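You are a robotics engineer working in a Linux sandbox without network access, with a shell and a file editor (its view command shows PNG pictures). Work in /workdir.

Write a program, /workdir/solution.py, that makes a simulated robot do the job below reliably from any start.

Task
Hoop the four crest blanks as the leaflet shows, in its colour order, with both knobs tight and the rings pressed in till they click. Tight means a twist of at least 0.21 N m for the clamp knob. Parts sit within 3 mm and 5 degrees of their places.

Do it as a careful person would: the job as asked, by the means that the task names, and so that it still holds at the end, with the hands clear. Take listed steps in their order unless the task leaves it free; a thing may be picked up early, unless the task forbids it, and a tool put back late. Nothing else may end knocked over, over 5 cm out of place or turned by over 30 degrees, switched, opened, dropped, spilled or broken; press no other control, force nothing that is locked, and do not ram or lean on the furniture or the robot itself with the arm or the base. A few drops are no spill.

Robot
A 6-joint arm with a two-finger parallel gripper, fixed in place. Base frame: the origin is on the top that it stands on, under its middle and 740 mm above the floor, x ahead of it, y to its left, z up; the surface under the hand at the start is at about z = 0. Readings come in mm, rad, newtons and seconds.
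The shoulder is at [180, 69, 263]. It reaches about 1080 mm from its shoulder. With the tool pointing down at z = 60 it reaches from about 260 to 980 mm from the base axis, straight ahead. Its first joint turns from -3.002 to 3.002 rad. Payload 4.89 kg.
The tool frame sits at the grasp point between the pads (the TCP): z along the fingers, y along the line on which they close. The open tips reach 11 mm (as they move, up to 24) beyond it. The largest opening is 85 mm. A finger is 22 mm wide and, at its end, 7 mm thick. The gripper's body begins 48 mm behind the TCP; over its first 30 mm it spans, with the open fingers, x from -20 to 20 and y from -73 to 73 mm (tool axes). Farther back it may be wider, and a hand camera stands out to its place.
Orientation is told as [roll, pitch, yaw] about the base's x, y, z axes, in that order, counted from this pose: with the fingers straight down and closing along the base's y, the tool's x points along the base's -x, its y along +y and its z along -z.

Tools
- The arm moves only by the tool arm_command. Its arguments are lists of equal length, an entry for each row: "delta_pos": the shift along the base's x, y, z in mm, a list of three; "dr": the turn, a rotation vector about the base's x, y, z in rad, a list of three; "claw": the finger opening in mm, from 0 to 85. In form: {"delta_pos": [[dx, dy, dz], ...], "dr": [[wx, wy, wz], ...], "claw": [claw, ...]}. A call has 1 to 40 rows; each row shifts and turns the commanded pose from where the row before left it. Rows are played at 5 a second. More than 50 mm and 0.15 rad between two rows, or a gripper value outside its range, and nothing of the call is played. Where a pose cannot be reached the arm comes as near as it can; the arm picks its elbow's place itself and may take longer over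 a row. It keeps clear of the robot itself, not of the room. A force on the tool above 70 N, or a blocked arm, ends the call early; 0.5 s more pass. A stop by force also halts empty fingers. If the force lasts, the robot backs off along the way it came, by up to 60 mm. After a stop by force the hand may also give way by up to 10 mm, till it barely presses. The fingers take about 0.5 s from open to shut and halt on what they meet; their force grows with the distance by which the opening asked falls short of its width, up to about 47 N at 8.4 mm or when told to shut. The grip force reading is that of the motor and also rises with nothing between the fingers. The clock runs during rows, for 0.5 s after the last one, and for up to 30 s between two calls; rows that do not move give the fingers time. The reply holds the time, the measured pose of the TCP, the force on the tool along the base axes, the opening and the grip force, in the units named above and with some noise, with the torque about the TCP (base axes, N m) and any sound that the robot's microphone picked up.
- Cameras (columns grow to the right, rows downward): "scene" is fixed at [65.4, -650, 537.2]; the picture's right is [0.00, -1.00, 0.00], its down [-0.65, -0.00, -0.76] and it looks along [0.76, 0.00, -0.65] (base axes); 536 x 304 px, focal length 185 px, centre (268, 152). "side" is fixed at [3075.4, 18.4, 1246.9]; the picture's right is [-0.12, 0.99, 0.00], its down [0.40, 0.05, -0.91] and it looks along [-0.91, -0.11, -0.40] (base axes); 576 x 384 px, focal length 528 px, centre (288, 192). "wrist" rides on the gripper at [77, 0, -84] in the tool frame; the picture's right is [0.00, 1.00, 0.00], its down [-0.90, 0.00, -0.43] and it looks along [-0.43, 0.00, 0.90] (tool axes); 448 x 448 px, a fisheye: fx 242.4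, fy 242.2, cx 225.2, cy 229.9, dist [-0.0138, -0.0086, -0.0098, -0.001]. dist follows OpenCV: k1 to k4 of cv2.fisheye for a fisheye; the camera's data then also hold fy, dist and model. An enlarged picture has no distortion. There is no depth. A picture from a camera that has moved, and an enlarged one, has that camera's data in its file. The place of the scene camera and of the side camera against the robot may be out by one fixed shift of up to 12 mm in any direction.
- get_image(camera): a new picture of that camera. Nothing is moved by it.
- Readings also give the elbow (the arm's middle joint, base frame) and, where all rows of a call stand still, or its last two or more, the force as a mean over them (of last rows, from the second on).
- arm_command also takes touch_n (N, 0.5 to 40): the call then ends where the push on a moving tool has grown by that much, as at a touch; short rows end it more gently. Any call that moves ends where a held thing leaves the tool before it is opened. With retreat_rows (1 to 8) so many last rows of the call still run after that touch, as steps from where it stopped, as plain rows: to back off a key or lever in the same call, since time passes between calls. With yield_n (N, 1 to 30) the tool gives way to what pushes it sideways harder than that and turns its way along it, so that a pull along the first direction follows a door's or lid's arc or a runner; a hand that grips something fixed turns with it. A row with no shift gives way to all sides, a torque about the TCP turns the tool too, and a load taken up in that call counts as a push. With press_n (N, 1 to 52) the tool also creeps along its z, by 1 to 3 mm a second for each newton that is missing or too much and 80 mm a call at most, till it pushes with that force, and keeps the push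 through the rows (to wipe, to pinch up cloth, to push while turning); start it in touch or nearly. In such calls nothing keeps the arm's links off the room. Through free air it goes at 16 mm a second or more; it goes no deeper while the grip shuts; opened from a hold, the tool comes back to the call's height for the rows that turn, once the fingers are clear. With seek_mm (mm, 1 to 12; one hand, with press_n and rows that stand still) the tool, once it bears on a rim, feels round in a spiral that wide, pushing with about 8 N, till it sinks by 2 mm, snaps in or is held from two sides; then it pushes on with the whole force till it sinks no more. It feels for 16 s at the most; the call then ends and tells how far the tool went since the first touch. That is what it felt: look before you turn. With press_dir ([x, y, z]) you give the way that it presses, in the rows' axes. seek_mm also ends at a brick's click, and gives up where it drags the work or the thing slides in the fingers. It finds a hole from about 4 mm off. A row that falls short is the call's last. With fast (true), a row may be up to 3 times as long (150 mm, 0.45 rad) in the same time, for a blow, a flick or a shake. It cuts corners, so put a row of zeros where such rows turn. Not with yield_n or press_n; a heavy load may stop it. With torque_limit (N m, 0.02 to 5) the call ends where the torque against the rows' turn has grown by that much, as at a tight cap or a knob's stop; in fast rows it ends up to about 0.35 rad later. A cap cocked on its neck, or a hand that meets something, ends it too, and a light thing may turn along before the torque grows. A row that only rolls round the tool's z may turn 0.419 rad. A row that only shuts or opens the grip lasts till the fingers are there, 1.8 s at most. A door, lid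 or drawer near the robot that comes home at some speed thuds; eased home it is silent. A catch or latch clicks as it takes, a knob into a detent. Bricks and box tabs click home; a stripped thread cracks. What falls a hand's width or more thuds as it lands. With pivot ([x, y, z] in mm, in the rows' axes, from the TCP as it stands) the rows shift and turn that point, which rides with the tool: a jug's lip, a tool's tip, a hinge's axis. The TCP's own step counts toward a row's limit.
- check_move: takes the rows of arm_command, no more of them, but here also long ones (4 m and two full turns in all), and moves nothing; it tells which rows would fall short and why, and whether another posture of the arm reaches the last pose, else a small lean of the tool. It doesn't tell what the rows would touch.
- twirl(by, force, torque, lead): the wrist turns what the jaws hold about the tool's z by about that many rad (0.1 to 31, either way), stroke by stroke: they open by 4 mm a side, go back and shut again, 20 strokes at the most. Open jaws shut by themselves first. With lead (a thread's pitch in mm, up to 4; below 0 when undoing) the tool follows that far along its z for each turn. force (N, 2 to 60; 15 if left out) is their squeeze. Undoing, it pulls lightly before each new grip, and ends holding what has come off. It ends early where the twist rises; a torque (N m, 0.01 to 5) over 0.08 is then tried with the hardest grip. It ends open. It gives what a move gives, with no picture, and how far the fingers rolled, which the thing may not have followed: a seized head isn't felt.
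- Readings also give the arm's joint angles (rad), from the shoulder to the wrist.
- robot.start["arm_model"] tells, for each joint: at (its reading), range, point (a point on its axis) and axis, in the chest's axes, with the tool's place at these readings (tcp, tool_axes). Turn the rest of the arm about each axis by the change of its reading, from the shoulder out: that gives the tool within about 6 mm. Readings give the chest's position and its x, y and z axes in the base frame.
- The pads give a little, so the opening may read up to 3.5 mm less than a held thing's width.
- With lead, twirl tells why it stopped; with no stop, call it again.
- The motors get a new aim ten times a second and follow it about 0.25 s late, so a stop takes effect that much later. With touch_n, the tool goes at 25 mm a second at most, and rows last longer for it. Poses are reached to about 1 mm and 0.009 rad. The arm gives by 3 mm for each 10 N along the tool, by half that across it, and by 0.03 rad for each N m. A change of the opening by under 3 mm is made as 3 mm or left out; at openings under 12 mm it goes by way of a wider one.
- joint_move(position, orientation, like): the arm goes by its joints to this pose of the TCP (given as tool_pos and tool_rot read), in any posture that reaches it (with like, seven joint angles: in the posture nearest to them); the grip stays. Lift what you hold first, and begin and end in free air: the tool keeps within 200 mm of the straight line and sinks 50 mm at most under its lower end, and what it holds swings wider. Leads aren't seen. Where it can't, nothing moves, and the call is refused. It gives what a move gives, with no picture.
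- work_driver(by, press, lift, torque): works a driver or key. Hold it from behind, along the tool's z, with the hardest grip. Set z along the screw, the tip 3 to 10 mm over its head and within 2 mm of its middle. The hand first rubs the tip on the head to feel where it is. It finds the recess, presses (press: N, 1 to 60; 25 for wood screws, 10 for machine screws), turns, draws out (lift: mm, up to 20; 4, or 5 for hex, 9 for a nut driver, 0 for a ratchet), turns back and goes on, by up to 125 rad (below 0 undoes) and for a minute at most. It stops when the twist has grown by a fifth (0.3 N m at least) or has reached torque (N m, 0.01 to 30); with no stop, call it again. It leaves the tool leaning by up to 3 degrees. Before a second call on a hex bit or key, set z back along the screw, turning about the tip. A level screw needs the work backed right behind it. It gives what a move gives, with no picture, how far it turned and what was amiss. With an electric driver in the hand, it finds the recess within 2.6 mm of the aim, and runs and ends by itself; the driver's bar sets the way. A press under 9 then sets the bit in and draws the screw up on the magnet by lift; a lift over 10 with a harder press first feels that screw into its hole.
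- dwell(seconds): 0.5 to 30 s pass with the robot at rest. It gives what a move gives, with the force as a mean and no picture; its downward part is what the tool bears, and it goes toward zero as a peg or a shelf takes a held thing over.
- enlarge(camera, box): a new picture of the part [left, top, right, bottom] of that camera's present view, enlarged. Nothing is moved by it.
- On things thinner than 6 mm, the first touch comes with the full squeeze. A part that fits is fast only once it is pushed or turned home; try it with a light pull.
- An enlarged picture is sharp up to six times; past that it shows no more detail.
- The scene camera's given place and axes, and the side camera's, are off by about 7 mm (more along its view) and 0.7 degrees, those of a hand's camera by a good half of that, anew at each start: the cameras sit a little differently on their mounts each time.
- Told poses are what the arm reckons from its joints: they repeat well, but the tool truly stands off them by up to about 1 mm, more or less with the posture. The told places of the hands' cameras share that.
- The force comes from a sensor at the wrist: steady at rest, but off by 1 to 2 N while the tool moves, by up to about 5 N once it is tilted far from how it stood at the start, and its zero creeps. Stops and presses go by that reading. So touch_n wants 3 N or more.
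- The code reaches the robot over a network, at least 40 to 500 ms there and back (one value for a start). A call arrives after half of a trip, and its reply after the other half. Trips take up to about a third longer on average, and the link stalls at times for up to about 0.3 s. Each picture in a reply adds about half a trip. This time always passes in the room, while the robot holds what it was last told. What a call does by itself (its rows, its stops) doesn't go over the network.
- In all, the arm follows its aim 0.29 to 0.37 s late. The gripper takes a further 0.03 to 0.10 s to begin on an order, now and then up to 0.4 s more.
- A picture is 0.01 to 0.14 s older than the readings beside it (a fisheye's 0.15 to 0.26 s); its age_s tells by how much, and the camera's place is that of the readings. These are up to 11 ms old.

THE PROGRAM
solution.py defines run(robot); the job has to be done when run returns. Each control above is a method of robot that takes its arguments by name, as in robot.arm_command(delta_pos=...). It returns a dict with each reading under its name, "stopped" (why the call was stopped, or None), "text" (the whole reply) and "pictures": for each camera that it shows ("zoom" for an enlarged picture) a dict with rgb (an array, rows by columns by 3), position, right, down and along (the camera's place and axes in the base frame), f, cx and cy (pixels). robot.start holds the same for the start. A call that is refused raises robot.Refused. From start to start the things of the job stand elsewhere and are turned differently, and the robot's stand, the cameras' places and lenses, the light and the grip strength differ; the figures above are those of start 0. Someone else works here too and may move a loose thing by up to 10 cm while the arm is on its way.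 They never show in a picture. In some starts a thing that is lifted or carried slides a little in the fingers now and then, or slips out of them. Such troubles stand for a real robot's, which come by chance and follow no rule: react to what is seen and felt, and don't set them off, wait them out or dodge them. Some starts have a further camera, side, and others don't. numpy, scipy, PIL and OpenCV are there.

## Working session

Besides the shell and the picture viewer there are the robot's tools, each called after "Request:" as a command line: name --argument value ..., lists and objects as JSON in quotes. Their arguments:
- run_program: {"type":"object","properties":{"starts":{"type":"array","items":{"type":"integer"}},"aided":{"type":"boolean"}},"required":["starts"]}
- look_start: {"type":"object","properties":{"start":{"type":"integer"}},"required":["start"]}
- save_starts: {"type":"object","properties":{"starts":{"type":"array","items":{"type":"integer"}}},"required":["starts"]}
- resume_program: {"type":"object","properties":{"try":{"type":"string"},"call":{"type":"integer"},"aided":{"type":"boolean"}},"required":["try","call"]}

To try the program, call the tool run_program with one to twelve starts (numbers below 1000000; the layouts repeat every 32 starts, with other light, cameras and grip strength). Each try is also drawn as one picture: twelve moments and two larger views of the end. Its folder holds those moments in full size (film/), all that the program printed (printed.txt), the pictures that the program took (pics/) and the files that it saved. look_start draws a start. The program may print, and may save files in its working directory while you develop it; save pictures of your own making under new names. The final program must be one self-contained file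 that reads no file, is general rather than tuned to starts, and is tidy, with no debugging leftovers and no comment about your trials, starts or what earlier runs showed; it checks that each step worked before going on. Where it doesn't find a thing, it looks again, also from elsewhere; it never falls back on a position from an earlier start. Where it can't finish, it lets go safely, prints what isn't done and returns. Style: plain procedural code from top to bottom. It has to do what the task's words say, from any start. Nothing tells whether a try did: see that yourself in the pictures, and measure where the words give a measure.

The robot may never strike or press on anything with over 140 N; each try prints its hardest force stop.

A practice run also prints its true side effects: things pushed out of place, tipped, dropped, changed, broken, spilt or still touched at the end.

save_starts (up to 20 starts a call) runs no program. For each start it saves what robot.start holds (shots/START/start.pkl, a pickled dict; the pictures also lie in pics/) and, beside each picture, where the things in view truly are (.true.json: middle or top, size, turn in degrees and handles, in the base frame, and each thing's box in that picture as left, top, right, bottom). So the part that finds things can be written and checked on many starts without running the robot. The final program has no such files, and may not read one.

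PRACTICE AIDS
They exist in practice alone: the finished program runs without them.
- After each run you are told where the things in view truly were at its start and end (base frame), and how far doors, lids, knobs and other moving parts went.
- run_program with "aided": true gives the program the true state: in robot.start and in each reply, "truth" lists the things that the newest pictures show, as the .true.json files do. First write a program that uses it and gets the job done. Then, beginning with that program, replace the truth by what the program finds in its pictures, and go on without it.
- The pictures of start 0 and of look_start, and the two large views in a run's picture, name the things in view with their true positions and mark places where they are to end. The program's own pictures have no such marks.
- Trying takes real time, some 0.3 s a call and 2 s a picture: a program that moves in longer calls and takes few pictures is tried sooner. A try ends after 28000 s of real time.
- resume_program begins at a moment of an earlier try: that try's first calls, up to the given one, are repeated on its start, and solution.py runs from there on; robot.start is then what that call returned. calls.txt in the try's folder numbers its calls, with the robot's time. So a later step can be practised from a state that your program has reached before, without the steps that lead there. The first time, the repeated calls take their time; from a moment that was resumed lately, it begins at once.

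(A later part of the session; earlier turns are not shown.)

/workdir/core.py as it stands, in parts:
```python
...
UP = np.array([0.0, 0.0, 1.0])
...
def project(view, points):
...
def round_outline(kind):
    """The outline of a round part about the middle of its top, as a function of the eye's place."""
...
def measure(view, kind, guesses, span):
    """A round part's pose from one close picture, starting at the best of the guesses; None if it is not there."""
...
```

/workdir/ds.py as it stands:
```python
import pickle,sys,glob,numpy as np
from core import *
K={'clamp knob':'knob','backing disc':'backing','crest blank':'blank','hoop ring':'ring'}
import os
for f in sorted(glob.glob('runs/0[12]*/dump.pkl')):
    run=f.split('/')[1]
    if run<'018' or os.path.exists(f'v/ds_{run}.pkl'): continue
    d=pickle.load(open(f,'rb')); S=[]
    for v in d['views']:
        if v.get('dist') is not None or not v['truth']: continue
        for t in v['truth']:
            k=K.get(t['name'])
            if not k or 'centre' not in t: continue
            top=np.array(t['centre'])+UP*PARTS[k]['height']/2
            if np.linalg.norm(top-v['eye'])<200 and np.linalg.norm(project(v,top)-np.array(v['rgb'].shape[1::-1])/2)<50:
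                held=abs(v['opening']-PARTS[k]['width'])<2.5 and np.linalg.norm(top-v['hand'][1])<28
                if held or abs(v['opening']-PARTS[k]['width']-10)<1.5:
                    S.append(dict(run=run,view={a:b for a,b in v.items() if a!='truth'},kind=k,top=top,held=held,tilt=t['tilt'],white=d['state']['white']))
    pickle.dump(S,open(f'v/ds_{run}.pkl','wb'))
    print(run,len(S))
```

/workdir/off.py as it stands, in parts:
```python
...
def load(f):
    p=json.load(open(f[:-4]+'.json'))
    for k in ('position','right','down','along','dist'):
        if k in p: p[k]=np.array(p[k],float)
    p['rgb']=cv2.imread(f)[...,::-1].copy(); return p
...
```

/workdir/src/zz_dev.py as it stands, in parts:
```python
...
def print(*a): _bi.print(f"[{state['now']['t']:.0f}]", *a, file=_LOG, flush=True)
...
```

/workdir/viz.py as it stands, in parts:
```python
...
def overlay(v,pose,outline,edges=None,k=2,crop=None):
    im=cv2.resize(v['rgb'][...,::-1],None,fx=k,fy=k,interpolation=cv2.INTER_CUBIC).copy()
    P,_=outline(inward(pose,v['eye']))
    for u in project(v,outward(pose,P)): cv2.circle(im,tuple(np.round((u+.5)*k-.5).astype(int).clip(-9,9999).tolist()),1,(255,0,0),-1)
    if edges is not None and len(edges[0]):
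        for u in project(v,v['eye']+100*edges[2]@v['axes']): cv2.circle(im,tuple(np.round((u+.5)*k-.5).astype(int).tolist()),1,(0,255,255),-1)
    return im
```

```bash
cd /workdir; cat > t19.py <<'E'
import pickle,sys,glob,numpy as np,core,viz
from core import *
core.print=lambda *a:None
ims=[]
for a in sys.argv[1:]:
    run,c=a.split(':')
    for s in pickle.load(open(f'v/ds_{run}.pkl','rb')):
        v=s['view']
        if v['call']!=int(c): continue
        p=measure(v,s['kind'],[(np.eye(3),s['top'])],9)
        im=viz.overlay(v,p,round_outline(s['kind']),k=3); u=(project(v,s['top']-UP*8)*3).astype(int).clip(300,im.shape[0]-300)
        im=im[u[1]-300:u[1]+300,u[0]-300:u[0]+300]
        ims.append((255*(im/255.)**.6).astype(np.uint8))
while len(ims)%3: ims.append(ims[0]*0)
cv2.imwrite('v/a.png',np.vstack([np.hstack(ims[i:i+3]) for i in range(0,len(ims),3)]))
E
python3 t19.py 018_start11:52 019_start2:53 019_start9:74 019_start4:67 019_start4:98 019_start2:114
```

```text
Traceback (most recent call last):
  File "/workdir/t19.py", line 11, in <module>
    im=viz.overlay(v,p,round_outline(s['kind']),k=3); u=(project(v,s['top']-UP*8)*3).astype(int).clip(300,im.shape[0]-300)
  File "/workdir/viz.py", line 4, in overlay
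    P,_=outline(inward(pose,v['eye']))
                ~~~~~~^^^^^^^^^^^^^^^
  File "/workdir/core.py", line 98, in inward
    return (np.asarray(points, float) - pose[1]) @ pose[0]
                                        ~~~~^^^
TypeError: 'NoneType' object is not subscriptable
```

View /workdir/v/a.png

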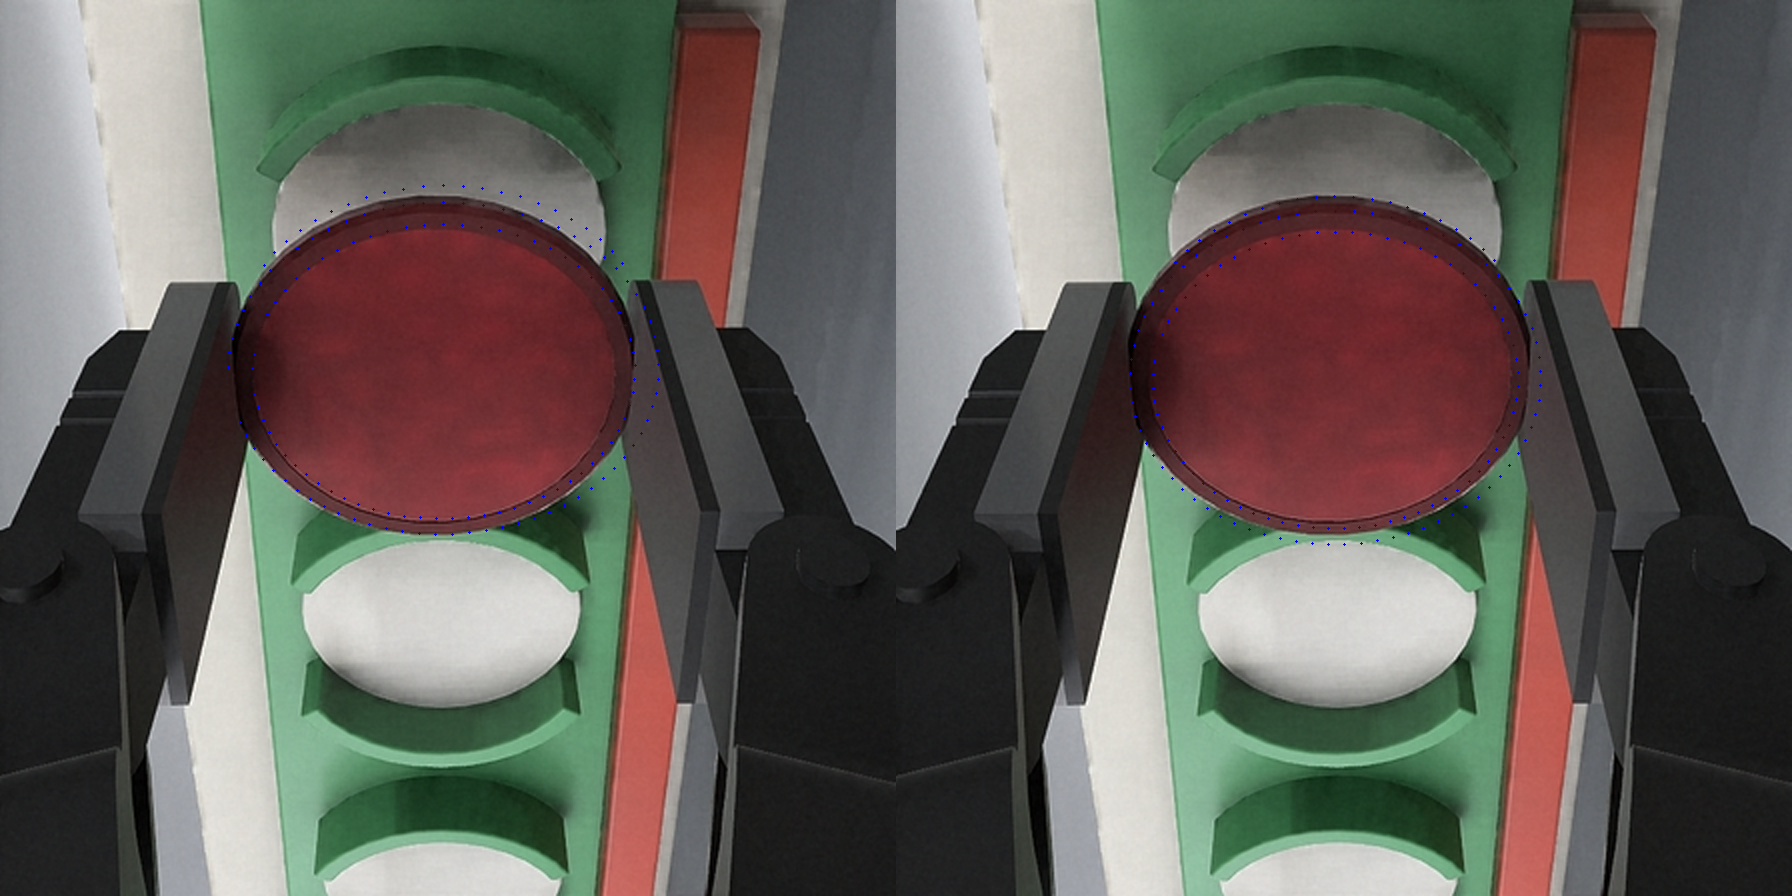

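```bash
cd /workdir; sed -i "s/p=measure(v,s\['kind'\],\[(np.eye(3),s\['top'\])\],9)/p=measure(v,s['kind'],[(np.eye(3),s['top'])],9) or (np.eye(3),s['top'])/" t19.py; python3 t19.py 018_start11:52 019_start2:53 019_start9:74 019_start4:67 019_start4:98 019_start2:114 && echo ok; sed -n 14,32p runs/019_start9/log.txt | cut -c1-170
```

```text
ok
[99] STEP knob 1 49
[105]   measure knob score 0.74 share 0.75 [664.85 420.3   25.17] [ 0.01 -0.03  0.  ] colour [76.71 74.53 74.63]
[108]   take knob [664.85 420.3   25.17] swing -0.0 lean [-0.   -0.03  0.  ]
[117] TROUBLE fit_knob (0,) stopped in row 11: the held thing left the tool; the commanded pose is now the measured one
[134] stock knob [401. 481.  22.]0.76 [714. 331.  22.]0.48
[134] stock backing [866. 300.  21.]0.93 [872. 227.  21.]0.93 [860. 375.  21.]0.93 [852. 450.  21.]0.91
[134] stock blank [192. 453.  22.]0.84 [201. 380.  22.]0.80 [211. 305.  22.]0.71 [220. 230.  22.]0.69
[134] stock ring [625. 156.  15.]0.90 [392. 409.  15.]0.88 [308. 457.  15.]0.85 [514. 424.  15.]0.85 [861. 380.  15.]0.57 [855. 448.  15.]0.56 [869. 304.  15.]0.56 [877. 
[134] stock frame [546.89 327.15  12.  ]
[149]   measure knob score 0.31 share 0.56 [721.43 334.42  34.62] [-0.42 -0.17  0.  ] colour [64.37 62.78 62.01]
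[154]   take knob [721.43 334.42  34.62] swing 1.34 lean [0.02 0.45 0.  ]
[162]   measure knob score 0.68 share 0.92 [719.77 312.15  70.84] [ 0.01  0.03 -0.  ] colour [45.79 41.48 38.91]
[162]   in hand: moved [-2.36 -0.84  3.23] axis [-0.01 -0.03 -0.  ] TRUTH clamp knob [-4.52 -1.12  4.39] tilt 1
[163]   settled: off [0.44 0.31]
[165]   lowered: off [0.24 0.21] underside 22.94
[179]   measure knob score 0.53 share 0.90 [718.44 312.4   71.4 ] [0.09 0.04 0.  ] colour [37.06 33.57 31.29]
[179]   in hand: moved [-1.68  0.04  1.08] axis [-0.09 -0.03 -0.  ] TRUTH clamp knob [-2.13  0.47  0.68] tilt 5
[181]   settled: off [0.26 0.12]
[183]   lowered: off [-0.02  0.42] underside 23.34
```

View /workdir/v/a.png

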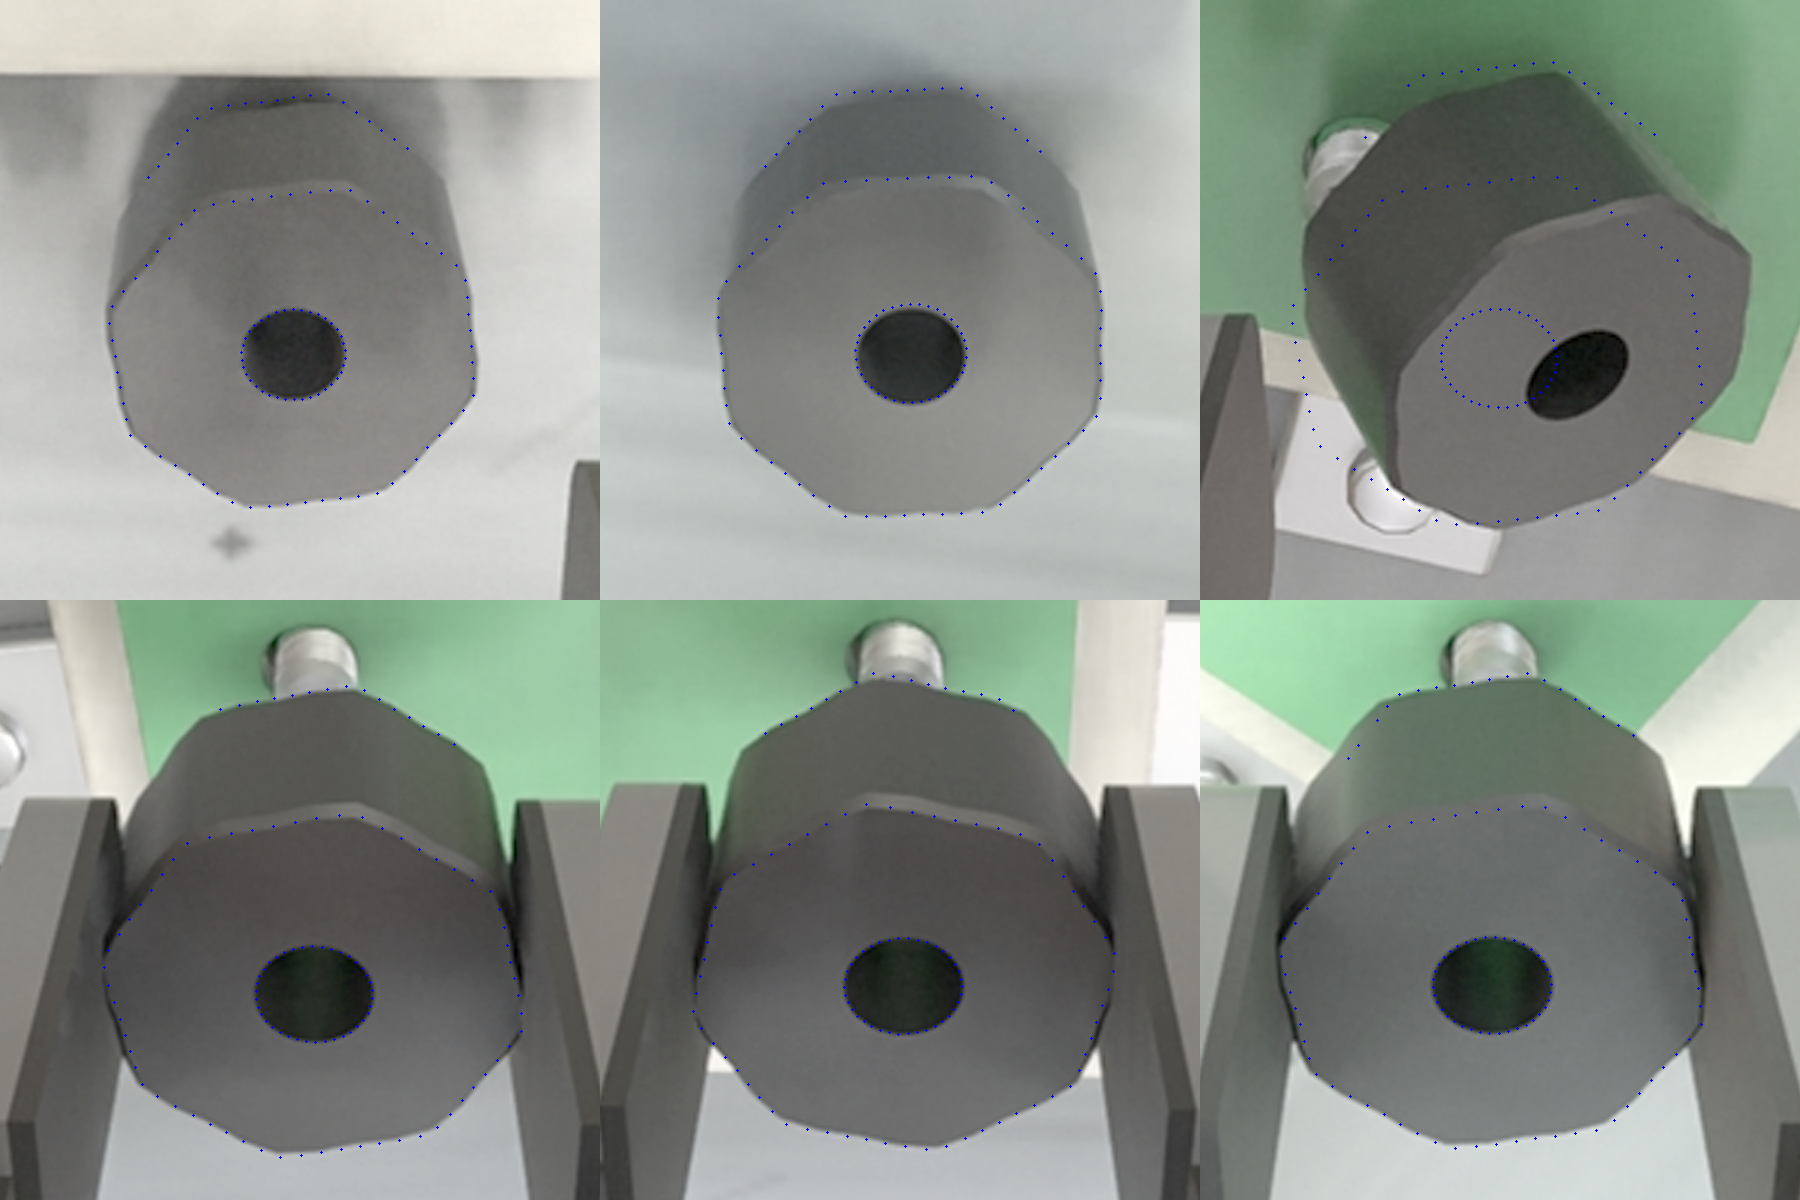

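```bash
cd /workdir; for f in runs/01[2-9]*/calls.log runs/02*/calls.log; do grep -H -B3 "left the tool" $f | cut -c6-215; done
```

```text
014_start11/calls.log-36 70.8 arm_c  [0.5, -1.0, -61.0] 40.0 > [510.7, -178.9, 62.9] [0.0, -0.003, 1.66] F [0.31, 0.39, -0.14] Tz 0.02 w 40.0 0.1 
014_start11/calls.log-37 73.4 arm_c {'touch_n': 5} [0.0, 0.0, -22.0] 40.0 > [511.0, -178.8, 42.1] [0.0, -0.003, 1.66] F [0.4, 0.5, -0.2] Tz 0.0 w 40.0 0.1 
014_start11/calls.log-38 75.0 arm_c  [0.0, 0.0, 0.0] 15.0 > [511.0, -178.8, 42.3] [-0.002, -0.003, 1.66] F [0.07, 0.31, 0.08] Tz 0.0 w 28.2 48.7 
014_start11/calls.log:39 76.4 arm_c  [0.0, 0.0, 26.4] 15.0 > [510.9, -178.8, 68.6] [0.0, -0.003, 1.66] F [-0.74, 0.56, -0.84] Tz -0.02 w 14.7 0.0 stopped in row 3: the held thing left the tool; the commanded po
018_start11/calls.log-361 857.5 arm_c  [0.0, -0.0, -7.5] 37.0 > [466.4, -274.5, 67.9] [0.002, 0.002, 0.005] F [0.44, -0.35, 0.06] Tz 0.01 w 36.8 0.0 stops so far: 1, the hardest at 87 N
018_start11/calls.log-362 860.4 arm_c {'touch_n': 4} [0.0, 0.0, -11.0] 37.0 > [466.3, -274.4, 60.8] [0.002, 0.002, 0.005] F [0.4, -0.3, 0.2] Tz 0.01 w 36.8 0.1 stops so far: 1, the hardest at 87 N stopped in ro
018_start11/calls.log-363 863.4 arm_c {'press_n': 50} [0.0, 0.0, 0.0] 37.0 > [466.2, -277.4, 58.5] [0.007, 0.0, 0.007] F [-7.93, 4.35, 41.42] Tz 0.0 w 39.0 12.9 heard: snap stops so far: 1, the hardest at 87 N
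018_start11/calls.log:364 864.8 arm_c  [0.0, 0.0, 16.5] 37.0 > [466.2, -276.4, 59.8] [0.0, 0.002, 0.007] F [-0.65, -1.25, 7.52] Tz -0.01 w 35.8 0.0 stops so far: 1, the hardest at 87 N stopped in row 3: the hel

018_start11/calls.log-447 1040.8 arm_c  [0.0, 0.0, -7.5] 37.0 > [601.1, -274.4, 67.1] [0.0, -0.002, 0.0] F [0.36, 0.29, -0.43] Tz -0.02 w 37.1 0.0 stops so far: 4, the hardest at 87 N
018_start11/calls.log-448 1043.5 arm_c {'touch_n': 4} [0.0, 0.0, -11.0] 37.0 > [601.5, -274.7, 60.6] [0.002, 0.0, 0.0] F [0.0, 0.2, 0.2] Tz -0.02 w 37.1 0.1 stops so far: 4, the hardest at 87 N stopped in row 1
018_start11/calls.log-449 1045.9 arm_c {'press_n': 50} [0.0, 0.0, 0.0] 37.0 > [601.3, -275.4, 59.2] [0.004, 0.0, 0.002] F [-10.19, 6.81, 38.69] Tz -0.05 w 36.8 13.7 heard: snap stops so far: 4, the hardest at 8
018_start11/calls.log:450 1047.3 arm_c  [0.0, 0.0, 15.8] 37.0 > [601.2, -275.3, 59.4] [-0.002, 0.0, 0.0] F [0.4, -0.5, 1.1] Tz -0.01 w 37.1 0.0 stops so far: 4, the hardest at 87 N stopped in row 2: the held th
019_start2/calls.log-508 1235.2 arm_c  [0.0, 0.0, -2.0] 32.0 > [478.6, 17.3, 61.1] [0.002, -0.002, 0.785] F [-0.2, 1.3, 11.8] Tz -0.02 w 32.9 1.1 
019_start2/calls.log-509 1236.5 arm_c  [0.0, 0.0, -2.0] 32.0 > [478.6, 17.3, 61.0] [0.0, -0.002, 0.785] F [-0.3, 1.2, 17.2] Tz -0.01 w 32.9 2.1 
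019_start2/calls.log-510 1238.5 arm_c  [0.0, 0.0, -2.0] 32.0 > [478.5, 17.2, 60.1] [-0.002, 0.0, 0.785] F [-2.7, 1.0, 21.6] Tz -0.01 w 29.7 3.2 heard: snap
019_start2/calls.log:511 1239.8 arm_c  [0.0, 0.0, 8.0] 32.0 > [478.2, 17.4, 61.3] [0.0, 0.0, 0.785] F [1.0, 1.0, 0.7] Tz -0.01 w 31.8 0.0 stopped in row 2: the held thing left the tool; the commanded pose is no

019_start2/calls.log-534 1274.3 arm_c  [0.0, 0.0, -2.0] 32.0 > [526.2, 65.3, 60.8] [0.002, 0.0, 0.786] F [-4.2, 1.4, 22.9] Tz -0.02 w 32.5 5.0 
019_start2/calls.log-535 1275.7 arm_c  [0.0, 0.0, -2.0] 32.0 > [526.3, 65.3, 60.7] [0.002, 0.0, 0.786] F [-5.7, 1.2, 28.3] Tz -0.01 w 32.9 5.8 
019_start2/calls.log-536 1277.8 arm_c  [0.0, 0.0, -2.0] 32.0 > [525.7, 65.3, 60.1] [-0.002, 0.002, 0.785] F [-6.4, 1.9, 31.0] Tz 0.0 w 30.4 6.4 heard: snap
019_start2/calls.log:537 1278.9 arm_c  [0.0, 0.0, 12.0] 32.0 > [525.7, 65.2, 60.9] [-0.002, 0.002, 0.783] F [1.2, 1.0, 0.9] Tz 0.01 w 32.5 0.0 stopped in row 2: the held thing left the tool; the commanded pose 

019_start2/calls.log-571 1331.1 arm_c  [0.0, 0.0, 52.0] 44.0 > [218.2, -203.1, 86.1] [-0.002, 0.152, -1.449] F [1.02, 0.57, 0.68] Tz 0.02 w 51.4 30.2 
019_start2/calls.log-572 check_move {} every row is in reach
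019_start2/calls.log-573 1332.9 arm_c  [81.5, -104.6, 0.0] 44.0 > [299.7, -307.4, 86.0] [-0.002, 0.152, -1.45] F [1.37, -0.06, 0.51] Tz 0.03 w 51.4 30.6 
019_start2/calls.log:574 1336.7 arm_c  [322.2, 469.8, -6.8] 44.0 > [617.7, 88.4, 80.1] [0.002, 0.152, 0.557] F [1.1, 0.6, -0.5] Tz -0.02 w 43.0 0.0 stopped in row 16: the held thing left the tool; the commanded
019_start3/calls.log-487 1197.3 arm_c  [0.0, 0.0, -2.0] 32.0 > [652.9, -275.0, 60.9] [-0.002, 0.0, 0.003] F [-1.5, 2.0, 17.8] Tz 0.01 w 32.5 2.3 
019_start3/calls.log-488 1198.9 arm_c  [0.0, 0.0, -2.0] 32.0 > [652.9, -275.3, 60.8] [0.0, 0.0, 0.003] F [-3.2, 4.4, 22.8] Tz 0.02 w 32.9 4.3 
019_start3/calls.log-489 1201.1 arm_c  [0.0, 0.0, -2.0] 32.0 > [652.6, -275.4, 60.3] [-0.002, 0.0, 0.003] F [-5.0, 3.1, 26.1] Tz 0.02 w 30.0 3.7 heard: snap
019_start3/calls.log:490 1202.5 arm_c  [0.0, 0.0, 12.0] 32.0 > [651.9, -274.8, 61.2] [-0.002, 0.0, 0.003] F [0.7, 0.9, -0.5] Tz 0.01 w 29.3 0.0 stopped in row 2: the held thing left the tool; the commanded pose
019_start4/calls.log-335 832.4 arm_c  [0.7, -1.0, 0.0] 4.0 > [326.4, -516.9, 75.6] [0.002, 0.001, -1.573] F [0.1, 0.45, 0.28] Tz 0.0 w 2.7 0.0 
019_start4/calls.log-336 833.8 arm_c  [0.0, 0.0, -19.0] 4.0 > [325.9, -515.9, 56.3] [0.002, 0.001, -1.573] F [0.38, -0.05, 1.18] Tz 0.03 w 2.7 0.2 
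019_start4/calls.log-337 837.8 arm_c {'touch_n': 4} [0.0, 0.0, -17.0] 4.0 > [326.0, -516.3, 42.7] [0.002, 0.001, -1.573] F [-0.1, -0.1, 1.2] Tz 0.02 w 0.0 30.9 stopped in row 17: the force on the tool changed b
019_start4/calls.log:338 838.7 arm_c  [0.0, 0.0, 32.3] 4.0 > [326.0, -516.8, 74.8] [0.002, 0.0, -1.573] F [0.2, 0.4, 0.3] Tz 0.0 w 3.9 0.1 stopped in row 2: the held thing left the tool; the commanded pose is n

019_start4/calls.log-633 1360.8 arm_c  [0.0, 0.0, -2.0] 32.0 > [325.6, -584.8, 60.9] [-0.003, -0.001, -1.567] F [-0.6, 2.4, 19.5] Tz 0.04 w 32.8 2.1 
019_start4/calls.log-634 1362.2 arm_c  [0.0, 0.0, -2.0] 32.0 > [325.8, -584.9, 60.8] [-0.003, -0.001, -1.567] F [-0.5, 3.9, 24.2] Tz 0.03 w 32.8 3.1 
019_start4/calls.log-635 1364.2 arm_c  [0.0, 0.0, -2.0] 32.0 > [326.3, -584.6, 60.3] [0.0, 0.002, -1.569] F [0.7, 6.1, 28.6] Tz -0.04 w 29.6 3.6 heard: snap
019_start4/calls.log:636 1365.5 arm_c  [0.0, 0.0, 12.0] 32.0 > [325.0, -583.9, 61.4] [-0.002, 0.002, -1.567] F [-0.2, -0.4, 0.8] Tz 0.03 w 32.0 0.0 stopped in row 2: the held thing left the tool; the commanded 
019_start9/calls.log-57 113.3 arm_c  [0.0, 0.0, 0.0] 20.0 > [664.4, 420.8, 35.0] [-0.003, -0.028, 0.426] F [0.12, 0.17, -0.11] Tz 0.03 w 31.2 43.5 
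019_start9/calls.log-58 114.6 arm_c  [0.0, 0.0, 41.6] 20.0 > [664.4, 420.8, 76.1] [-0.003, -0.028, 0.426] F [-0.36, 0.52, -0.22] Tz 0.0 w 30.7 42.3 
019_start9/calls.log-59 check_move {} every row is in reach
019_start9/calls.log:60 117.2 arm_c  [52.7, -105.6, 0.0] 20.0 > [717.5, 314.7, 76.3] [0.001, 0.005, 1.562] F [0.18, 0.16, -0.76] Tz -0.01 w 20.3 0.0 stopped in row 11: the held thing left the tool; the commande
020_start32/calls.log-444 1079.1 arm_c  [0.0, 0.0, -2.0] 32.0 > [585.1, -225.1, 61.1] [0.002, 0.0, 0.002] F [-3.9, 2.4, 15.5] Tz 0.0 w 32.4 2.4 
020_start32/calls.log-445 1080.7 arm_c  [0.0, 0.0, -2.0] 32.0 > [585.1, -225.2, 61.0] [0.002, 0.0, 0.002] F [-5.4, 3.4, 20.6] Tz 0.0 w 32.8 3.9 
020_start32/calls.log-446 1082.8 arm_c  [0.0, 0.0, -2.0] 32.0 > [584.9, -225.1, 60.6] [0.0, 0.0, 0.002] F [-6.1, 3.3, 23.5] Tz -0.01 w 30.4 5.5 heard: snap
020_start32/calls.log:447 1084.3 arm_c  [0.0, 0.0, 10.0] 32.0 > [584.8, -224.2, 61.4] [0.002, 0.002, 0.002] F [0.3, -0.1, 0.2] Tz -0.01 w 32.0 0.0 stopped in row 2: the held thing left the tool; the commanded p

020_start32/calls.log-470 1123.8 arm_c  [0.0, 0.0, -2.0] 32.0 > [652.9, -225.3, 61.5] [-0.002, 0.0, 0.0] F [-1.4, 0.8, 14.2] Tz 0.01 w 32.4 0.9 
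020_start32/calls.log-471 1125.4 arm_c  [0.0, 0.0, -2.0] 32.0 > [653.2, -225.3, 61.4] [-0.002, 0.0, 0.0] F [-2.6, 0.4, 18.8] Tz 0.0 w 32.4 2.4 
020_start32/calls.log-472 1127.6 arm_c  [0.0, 0.0, -2.0] 32.0 > [652.8, -225.4, 60.7] [0.0, 0.0, 0.002] F [-4.9, 1.6, 22.3] Tz 0.01 w 30.0 3.9 heard: snap
020_start32/calls.log:473 1128.9 arm_c  [0.0, 0.0, 10.0] 32.0 > [652.0, -224.5, 61.4] [0.0, 0.0, 0.002] F [0.0, -0.2, 0.2] Tz 0.0 w 32.4 0.1 stopped in row 2: the held thing left the tool; the commanded pose is
020_start33/calls.log-151 569.6 arm_c  [-0.9, -0.9, 0.0] 4.0 > [323.0, -653.1, 75.1] [0.002, -0.002, -1.574] F [-0.1, -0.01, 0.22] Tz 0.02 w 3.1 0.1 
020_start33/calls.log-152 571.3 arm_c  [0.0, 0.0, -19.0] 4.0 > [323.0, -653.1, 56.0] [0.002, -0.002, -1.574] F [-0.17, -0.21, 0.73] Tz 0.02 w 3.1 0.0 
020_start33/calls.log-153 575.5 arm_c {'touch_n': 4} [0.0, 0.0, -17.0] 4.0 > [323.2, -653.3, 43.0] [0.002, -0.002, -1.574] F [-0.1, -0.5, 1.3] Tz 0.04 w 0.0 37.0 stopped in row 16: the force on the tool changed
020_start33/calls.log:154 576.7 arm_c  [0.0, 0.0, 32.0] 4.0 > [323.1, -652.9, 74.1] [0.002, -0.002, -1.574] F [-0.43, 0.37, 1.01] Tz 0.03 w 4.0 0.2 stopped in row 3: the held thing left the tool; the commanded 

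020_start33/calls.log-323 896.0 arm_c  [0.0, 0.0, -2.0] 32.0 > [323.4, -652.9, 61.4] [0.003, -0.002, -1.573] F [-0.6, 7.1, 23.2] Tz 0.01 w 32.8 3.1 
020_start33/calls.log-324 897.6 arm_c  [0.0, 0.0, -2.0] 32.0 > [323.7, -652.9, 61.2] [0.003, -0.002, -1.573] F [-0.2, 8.7, 27.6] Tz 0.03 w 32.8 3.4 
020_start33/calls.log-325 899.9 arm_c  [0.0, 0.0, -2.0] 32.0 > [324.2, -652.6, 60.6] [0.0, 0.0, -1.573] F [-0.3, 9.5, 29.5] Tz 0.01 w 30.9 8.8 heard: snap
020_start33/calls.log:326 901.4 arm_c  [0.0, 0.0, 14.0] 32.0 > [323.2, -652.6, 61.5] [0.0, 0.0, -1.573] F [-0.1, 0.3, 0.8] Tz 0.03 w 32.3 0.1 stopped in row 2: the held thing left the tool; the commanded pose i

020_start33/calls.log-351 946.3 arm_c  [0.0, 0.0, -2.0] 32.0 > [324.0, -585.6, 61.4] [0.0, -0.003, -1.569] F [-2.4, 5.5, 26.2] Tz 0.03 w 32.8 3.9 
020_start33/calls.log-352 948.0 arm_c  [0.0, 0.0, -2.0] 32.0 > [323.8, -585.6, 61.2] [0.003, -0.003, -1.569] F [-0.6, 6.1, 30.7] Tz 0.03 w 32.8 4.9 
020_start33/calls.log-353 950.3 arm_c  [0.0, 0.0, -2.0] 32.0 > [323.8, -585.0, 60.7] [0.0, -0.002, -1.569] F [-0.9, 11.1, 36.7] Tz 0.05 w 30.9 8.2 heard: snap
020_start33/calls.log:354 951.9 arm_c  [0.0, 0.0, 16.0] 32.0 > [322.9, -585.0, 61.5] [-0.002, 0.0, -1.569] F [-0.2, -0.1, 0.5] Tz 0.03 w 32.3 0.0 stopped in row 2: the held thing left the tool; the commanded po
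020_start37/calls.log-364 892.4 arm_c  [0.0, 0.0, -2.0] 32.0 > [135.0, 595.1, 61.6] [0.005, 0.0, 0.782] F [-1.4, -2.0, 11.0] Tz 0.02 w 32.5 0.3 
020_start37/calls.log-365 893.9 arm_c  [0.0, 0.0, -2.0] 32.0 > [134.8, 595.2, 61.5] [0.005, 0.0, 0.782] F [-2.0, -3.8, 16.0] Tz 0.01 w 32.9 1.6 
020_start37/calls.log-366 896.1 arm_c  [0.0, 0.0, -2.0] 32.0 > [134.5, 595.4, 60.7] [0.002, 0.002, 0.78] F [-3.9, -3.6, 18.6] Tz 0.02 w 29.6 2.9 heard: snap
020_start37/calls.log:367 897.3 arm_c  [0.0, 0.0, 8.0] 32.0 > [134.9, 595.3, 61.6] [0.0, 0.002, 0.78] F [-0.2, 0.1, 1.2] Tz 0.02 w 32.5 0.1 stopped in row 2: the held thing left the tool; the commanded pose is 

020_start37/calls.log-390 935.2 arm_c  [0.0, 0.0, -2.0] 32.0 > [86.9, 547.7, 61.5] [-0.002, -0.003, 0.782] F [-2.9, -4.9, 21.8] Tz 0.01 w 32.5 3.5 
020_start37/calls.log-391 936.7 arm_c  [0.0, 0.0, -2.0] 32.0 > [86.8, 547.7, 61.4] [-0.002, -0.005, 0.782] F [-2.0, -4.3, 26.2] Tz 0.0 w 32.9 4.2 
020_start37/calls.log-392 938.9 arm_c  [0.0, 0.0, -2.0] 32.0 > [86.4, 547.8, 60.0] [0.005, -0.002, 0.782] F [-2.7, -3.8, 27.3] Tz 0.0 w 32.5 4.1 heard: snap
020_start37/calls.log:393 940.2 arm_c  [0.0, 0.0, 12.0] 32.0 > [86.8, 546.7, 61.2] [0.004, 0.0, 0.782] F [-0.5, -0.1, 0.9] Tz 0.01 w 30.8 0.0 stopped in row 2: the held thing left the tool; the commanded pose i
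020_start38/calls.log-201 586.6 arm_c  [1.7, 0.5, 0.0] 4.0 > [86.7, 546.4, 75.4] [0.0, -0.007, 0.789] F [-0.32, 0.32, 0.26] Tz 0.01 w 4.8 0.0 
020_start38/calls.log-202 588.0 arm_c  [0.0, 0.0, -19.0] 4.0 > [86.7, 546.6, 56.2] [0.0, -0.007, 0.789] F [-0.14, 0.34, 0.43] Tz 0.03 w 4.8 0.0 
020_start38/calls.log-203 591.8 arm_c {'touch_n': 4} [0.0, 0.0, -17.0] 4.0 > [86.7, 546.9, 43.2] [0.0, -0.007, 0.789] F [-0.5, 0.3, 0.6] Tz 0.02 w 1.2 0.6 stopped in row 16: the force on the tool changed by as 
020_start38/calls.log:204 592.6 arm_c  [0.0, 0.0, 31.8] 4.0 > [86.5, 546.8, 75.1] [0.002, -0.007, 0.789] F [-0.1, 0.3, -0.1] Tz 0.01 w 4.0 0.1 stopped in row 2: the held thing left the tool; the commanded pose 

020_start38/calls.log-305 750.4 arm_c  [0.0, 0.0, -2.0] 32.0 > [230.1, 691.8, 61.9] [0.001, 0.0, 0.792] F [-2.2, -4.2, 13.8] Tz 0.0 w 32.4 1.0 
020_start38/calls.log-306 751.7 arm_c  [0.0, 0.0, -2.0] 32.0 > [230.0, 691.9, 61.8] [0.001, 0.0, 0.792] F [-3.1, -5.5, 17.9] Tz 0.0 w 32.9 3.3 
020_start38/calls.log-307 753.6 arm_c  [0.0, 0.0, -2.0] 32.0 > [230.1, 691.8, 61.1] [0.0, 0.0, 0.792] F [-5.3, -4.8, 20.6] Tz -0.02 w 28.8 3.1 heard: snap
020_start38/calls.log:308 754.8 arm_c  [0.0, 0.0, 10.0] 32.0 > [230.5, 691.6, 61.9] [0.0, 0.0, 0.792] F [-0.7, -0.1, 0.4] Tz 0.0 w 31.9 0.1 stopped in row 2: the held thing left the tool; the commanded pose is 

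020_start38/calls.log-373 865.3 arm_c  [0.0, 0.0, -2.0] 32.0 > [134.8, 595.1, 61.6] [0.0, -0.002, 0.79] F [-4.8, -5.4, 24.9] Tz 0.01 w 32.4 3.3 
020_start38/calls.log-374 866.6 arm_c  [0.0, 0.0, -2.0] 32.0 > [134.8, 595.2, 61.5] [0.0, -0.002, 0.79] F [-5.4, -6.6, 29.5] Tz 0.01 w 32.9 4.5 
020_start38/calls.log-375 868.6 arm_c  [0.0, 0.0, -2.0] 32.0 > [134.2, 594.7, 60.8] [0.0, 0.0, 0.79] F [-5.9, -7.6, 32.1] Tz -0.01 w 30.0 8.9 heard: snap
020_start38/calls.log:376 869.7 arm_c  [0.0, 0.0, 14.0] 32.0 > [134.7, 594.3, 61.7] [0.0, 0.0, 0.79] F [-0.3, 0.2, 0.2] Tz 0.0 w 31.9 0.1 stopped in row 2: the held thing left the tool; the commanded pose is no
020_start41/calls.log-332 797.6 arm_c  [0.0, 0.0, -2.0] 32.0 > [584.9, 326.4, 61.5] [-0.001, 0.0, 0.009] F [-6.8, -1.8, 24.3] Tz 0.0 w 32.8 3.9 
020_start41/calls.log-333 798.9 arm_c  [0.0, 0.0, -2.0] 32.0 > [584.9, 326.3, 61.4] [0.001, 0.0, 0.009] F [-7.9, -0.8, 29.4] Tz 0.01 w 32.8 3.9 
020_start41/calls.log-334 800.9 arm_c  [0.0, 0.0, -2.0] 32.0 > [584.4, 325.9, 60.8] [-0.001, 0.0, 0.009] F [-10.2, -3.4, 32.4] Tz 0.0 w 29.9 7.1 heard: snap
020_start41/calls.log:335 801.9 arm_c  [0.0, 0.0, 14.0] 32.0 > [584.5, 326.0, 61.7] [-0.001, 0.002, 0.009] F [-0.6, 0.1, 0.9] Tz 0.0 w 32.5 0.1 stopped in row 2: the held thing left the tool; the commanded pose

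020_start41/calls.log-357 836.1 arm_c  [0.0, 0.0, -2.0] 32.0 > [517.2, 325.6, 61.8] [0.002, 0.0, 0.003] F [-1.3, -1.3, 15.0] Tz 0.02 w 32.8 1.7 
020_start41/calls.log-358 837.4 arm_c  [0.0, 0.0, -2.0] 32.0 > [517.2, 325.2, 61.7] [0.004, 0.0, 0.003] F [-2.0, -0.1, 19.9] Tz 0.02 w 32.8 2.2 
020_start41/calls.log-359 839.4 arm_c  [0.0, 0.0, -2.0] 32.0 > [517.0, 325.4, 60.7] [0.002, -0.002, -0.004] F [-3.9, -0.1, 23.6] Tz 0.09 w 29.3 4.0 heard: snap
020_start41/calls.log:360 840.5 arm_c  [0.0, 0.0, 10.0] 32.0 > [517.0, 324.9, 61.7] [0.002, 0.0, -0.004] F [-0.4, -0.2, 0.3] Tz 0.01 w 31.9 0.1 stopped in row 2: the held thing left the tool; the commanded pose

020_start41/calls.log-367 852.4 arm_c  [0.0, 0.0, 0.0] 44.0 > [308.1, 456.8, 27.1] [0.0, 0.002, 0.808] F [-0.26, 0.53, 1.09] Tz -0.02 w 52.5 38.9 
020_start41/calls.log-368 853.9 arm_c  [0.0, 0.0, 45.0] 44.0 > [308.0, 456.4, 72.3] [0.0, 0.002, 0.808] F [-0.35, 0.05, 0.41] Tz 0.0 w 52.5 38.4 
020_start41/calls.log-369 check_move {} every row is in reach
020_start41/calls.log:370 855.3 arm_c  [141.1, -131.6, 0.0] 44.0 > [383.7, 398.4, 71.8] [0.0, 0.004, 0.415] F [-0.1, 0.5, 0.8] Tz -0.03 w 44.7 0.1 stopped in row 4: the held thing left the tool; the commanded p
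```

```bash
cd /workdir; grep -A12 "left the tool" runs/020_start41/log.txt runs/019_start2/log.txt | grep "take\|measure" | cut -c1-150; python3 - <<'E'
import pickle
d=pickle.load(open('/workdir/runs/019_start9/dump.pkl','rb'))
for v in d['views']:
    if v['call']==74: print([t for t in v['truth'] if 'knob' in t['name']])
E
```

```text
runs/020_start41/log.txt:[855] TROUBLE set_ring (3,) stopped in row 4: the held thing left the tool; the commanded pose is now the measured one
runs/020_start41/log.txt-[892]   measure ring score 0.72 share 0.89 [322.8  447.24  13.45] [-0.  0. -0.]
runs/020_start41/log.txt-[892]   take ring [322.44 446.38  15.  ] swing 0.45 lean [0. 0. 0.]
runs/020_start41/log.txt-[902]   measure ring score 0.83 share 1.00 [449.89 323.92  57.87] [-0. -0. -0.]
runs/019_start2/log.txt:[1337] TROUBLE set_ring (3,) stopped in row 16: the held thing left the tool; the commanded pose is now the measured one
runs/019_start2/log.txt-[1369]   measure ring score 0.67 share 0.89 [600.33  34.19  14.1 ] [-0.   -0.01  0.  ] colour [212.23 212.77 212.83]
runs/019_start2/log.txt-[1369]   take ring [599.95  34.38  15.  ] swing -0.3 lean [0. 0. 0.]
runs/019_start2/log.txt-[1379]   measure ring score 0.85 share 0.96 [622.11 162.26  59.99] [-0.01 -0.01  0.  ] colour [143.47 144.92 145.15]
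[{'name': 'clamp knob', 'centre': [717.0, 327.0, 31.0], 'size': [32.0, 32.0, 22.0], 'yaw': 58.0, 'tilt': 29, 'foot_top_z': [11.0, 51.0]}, {'name': 'clamp knob', 'centre': [401.0, 479.0, 11.0], 'size': [32.0, 32.0, 22.0], 'yaw': 35.0, 'tilt': 0, 'foot_top_z': [0.0, 22.0]}]
```

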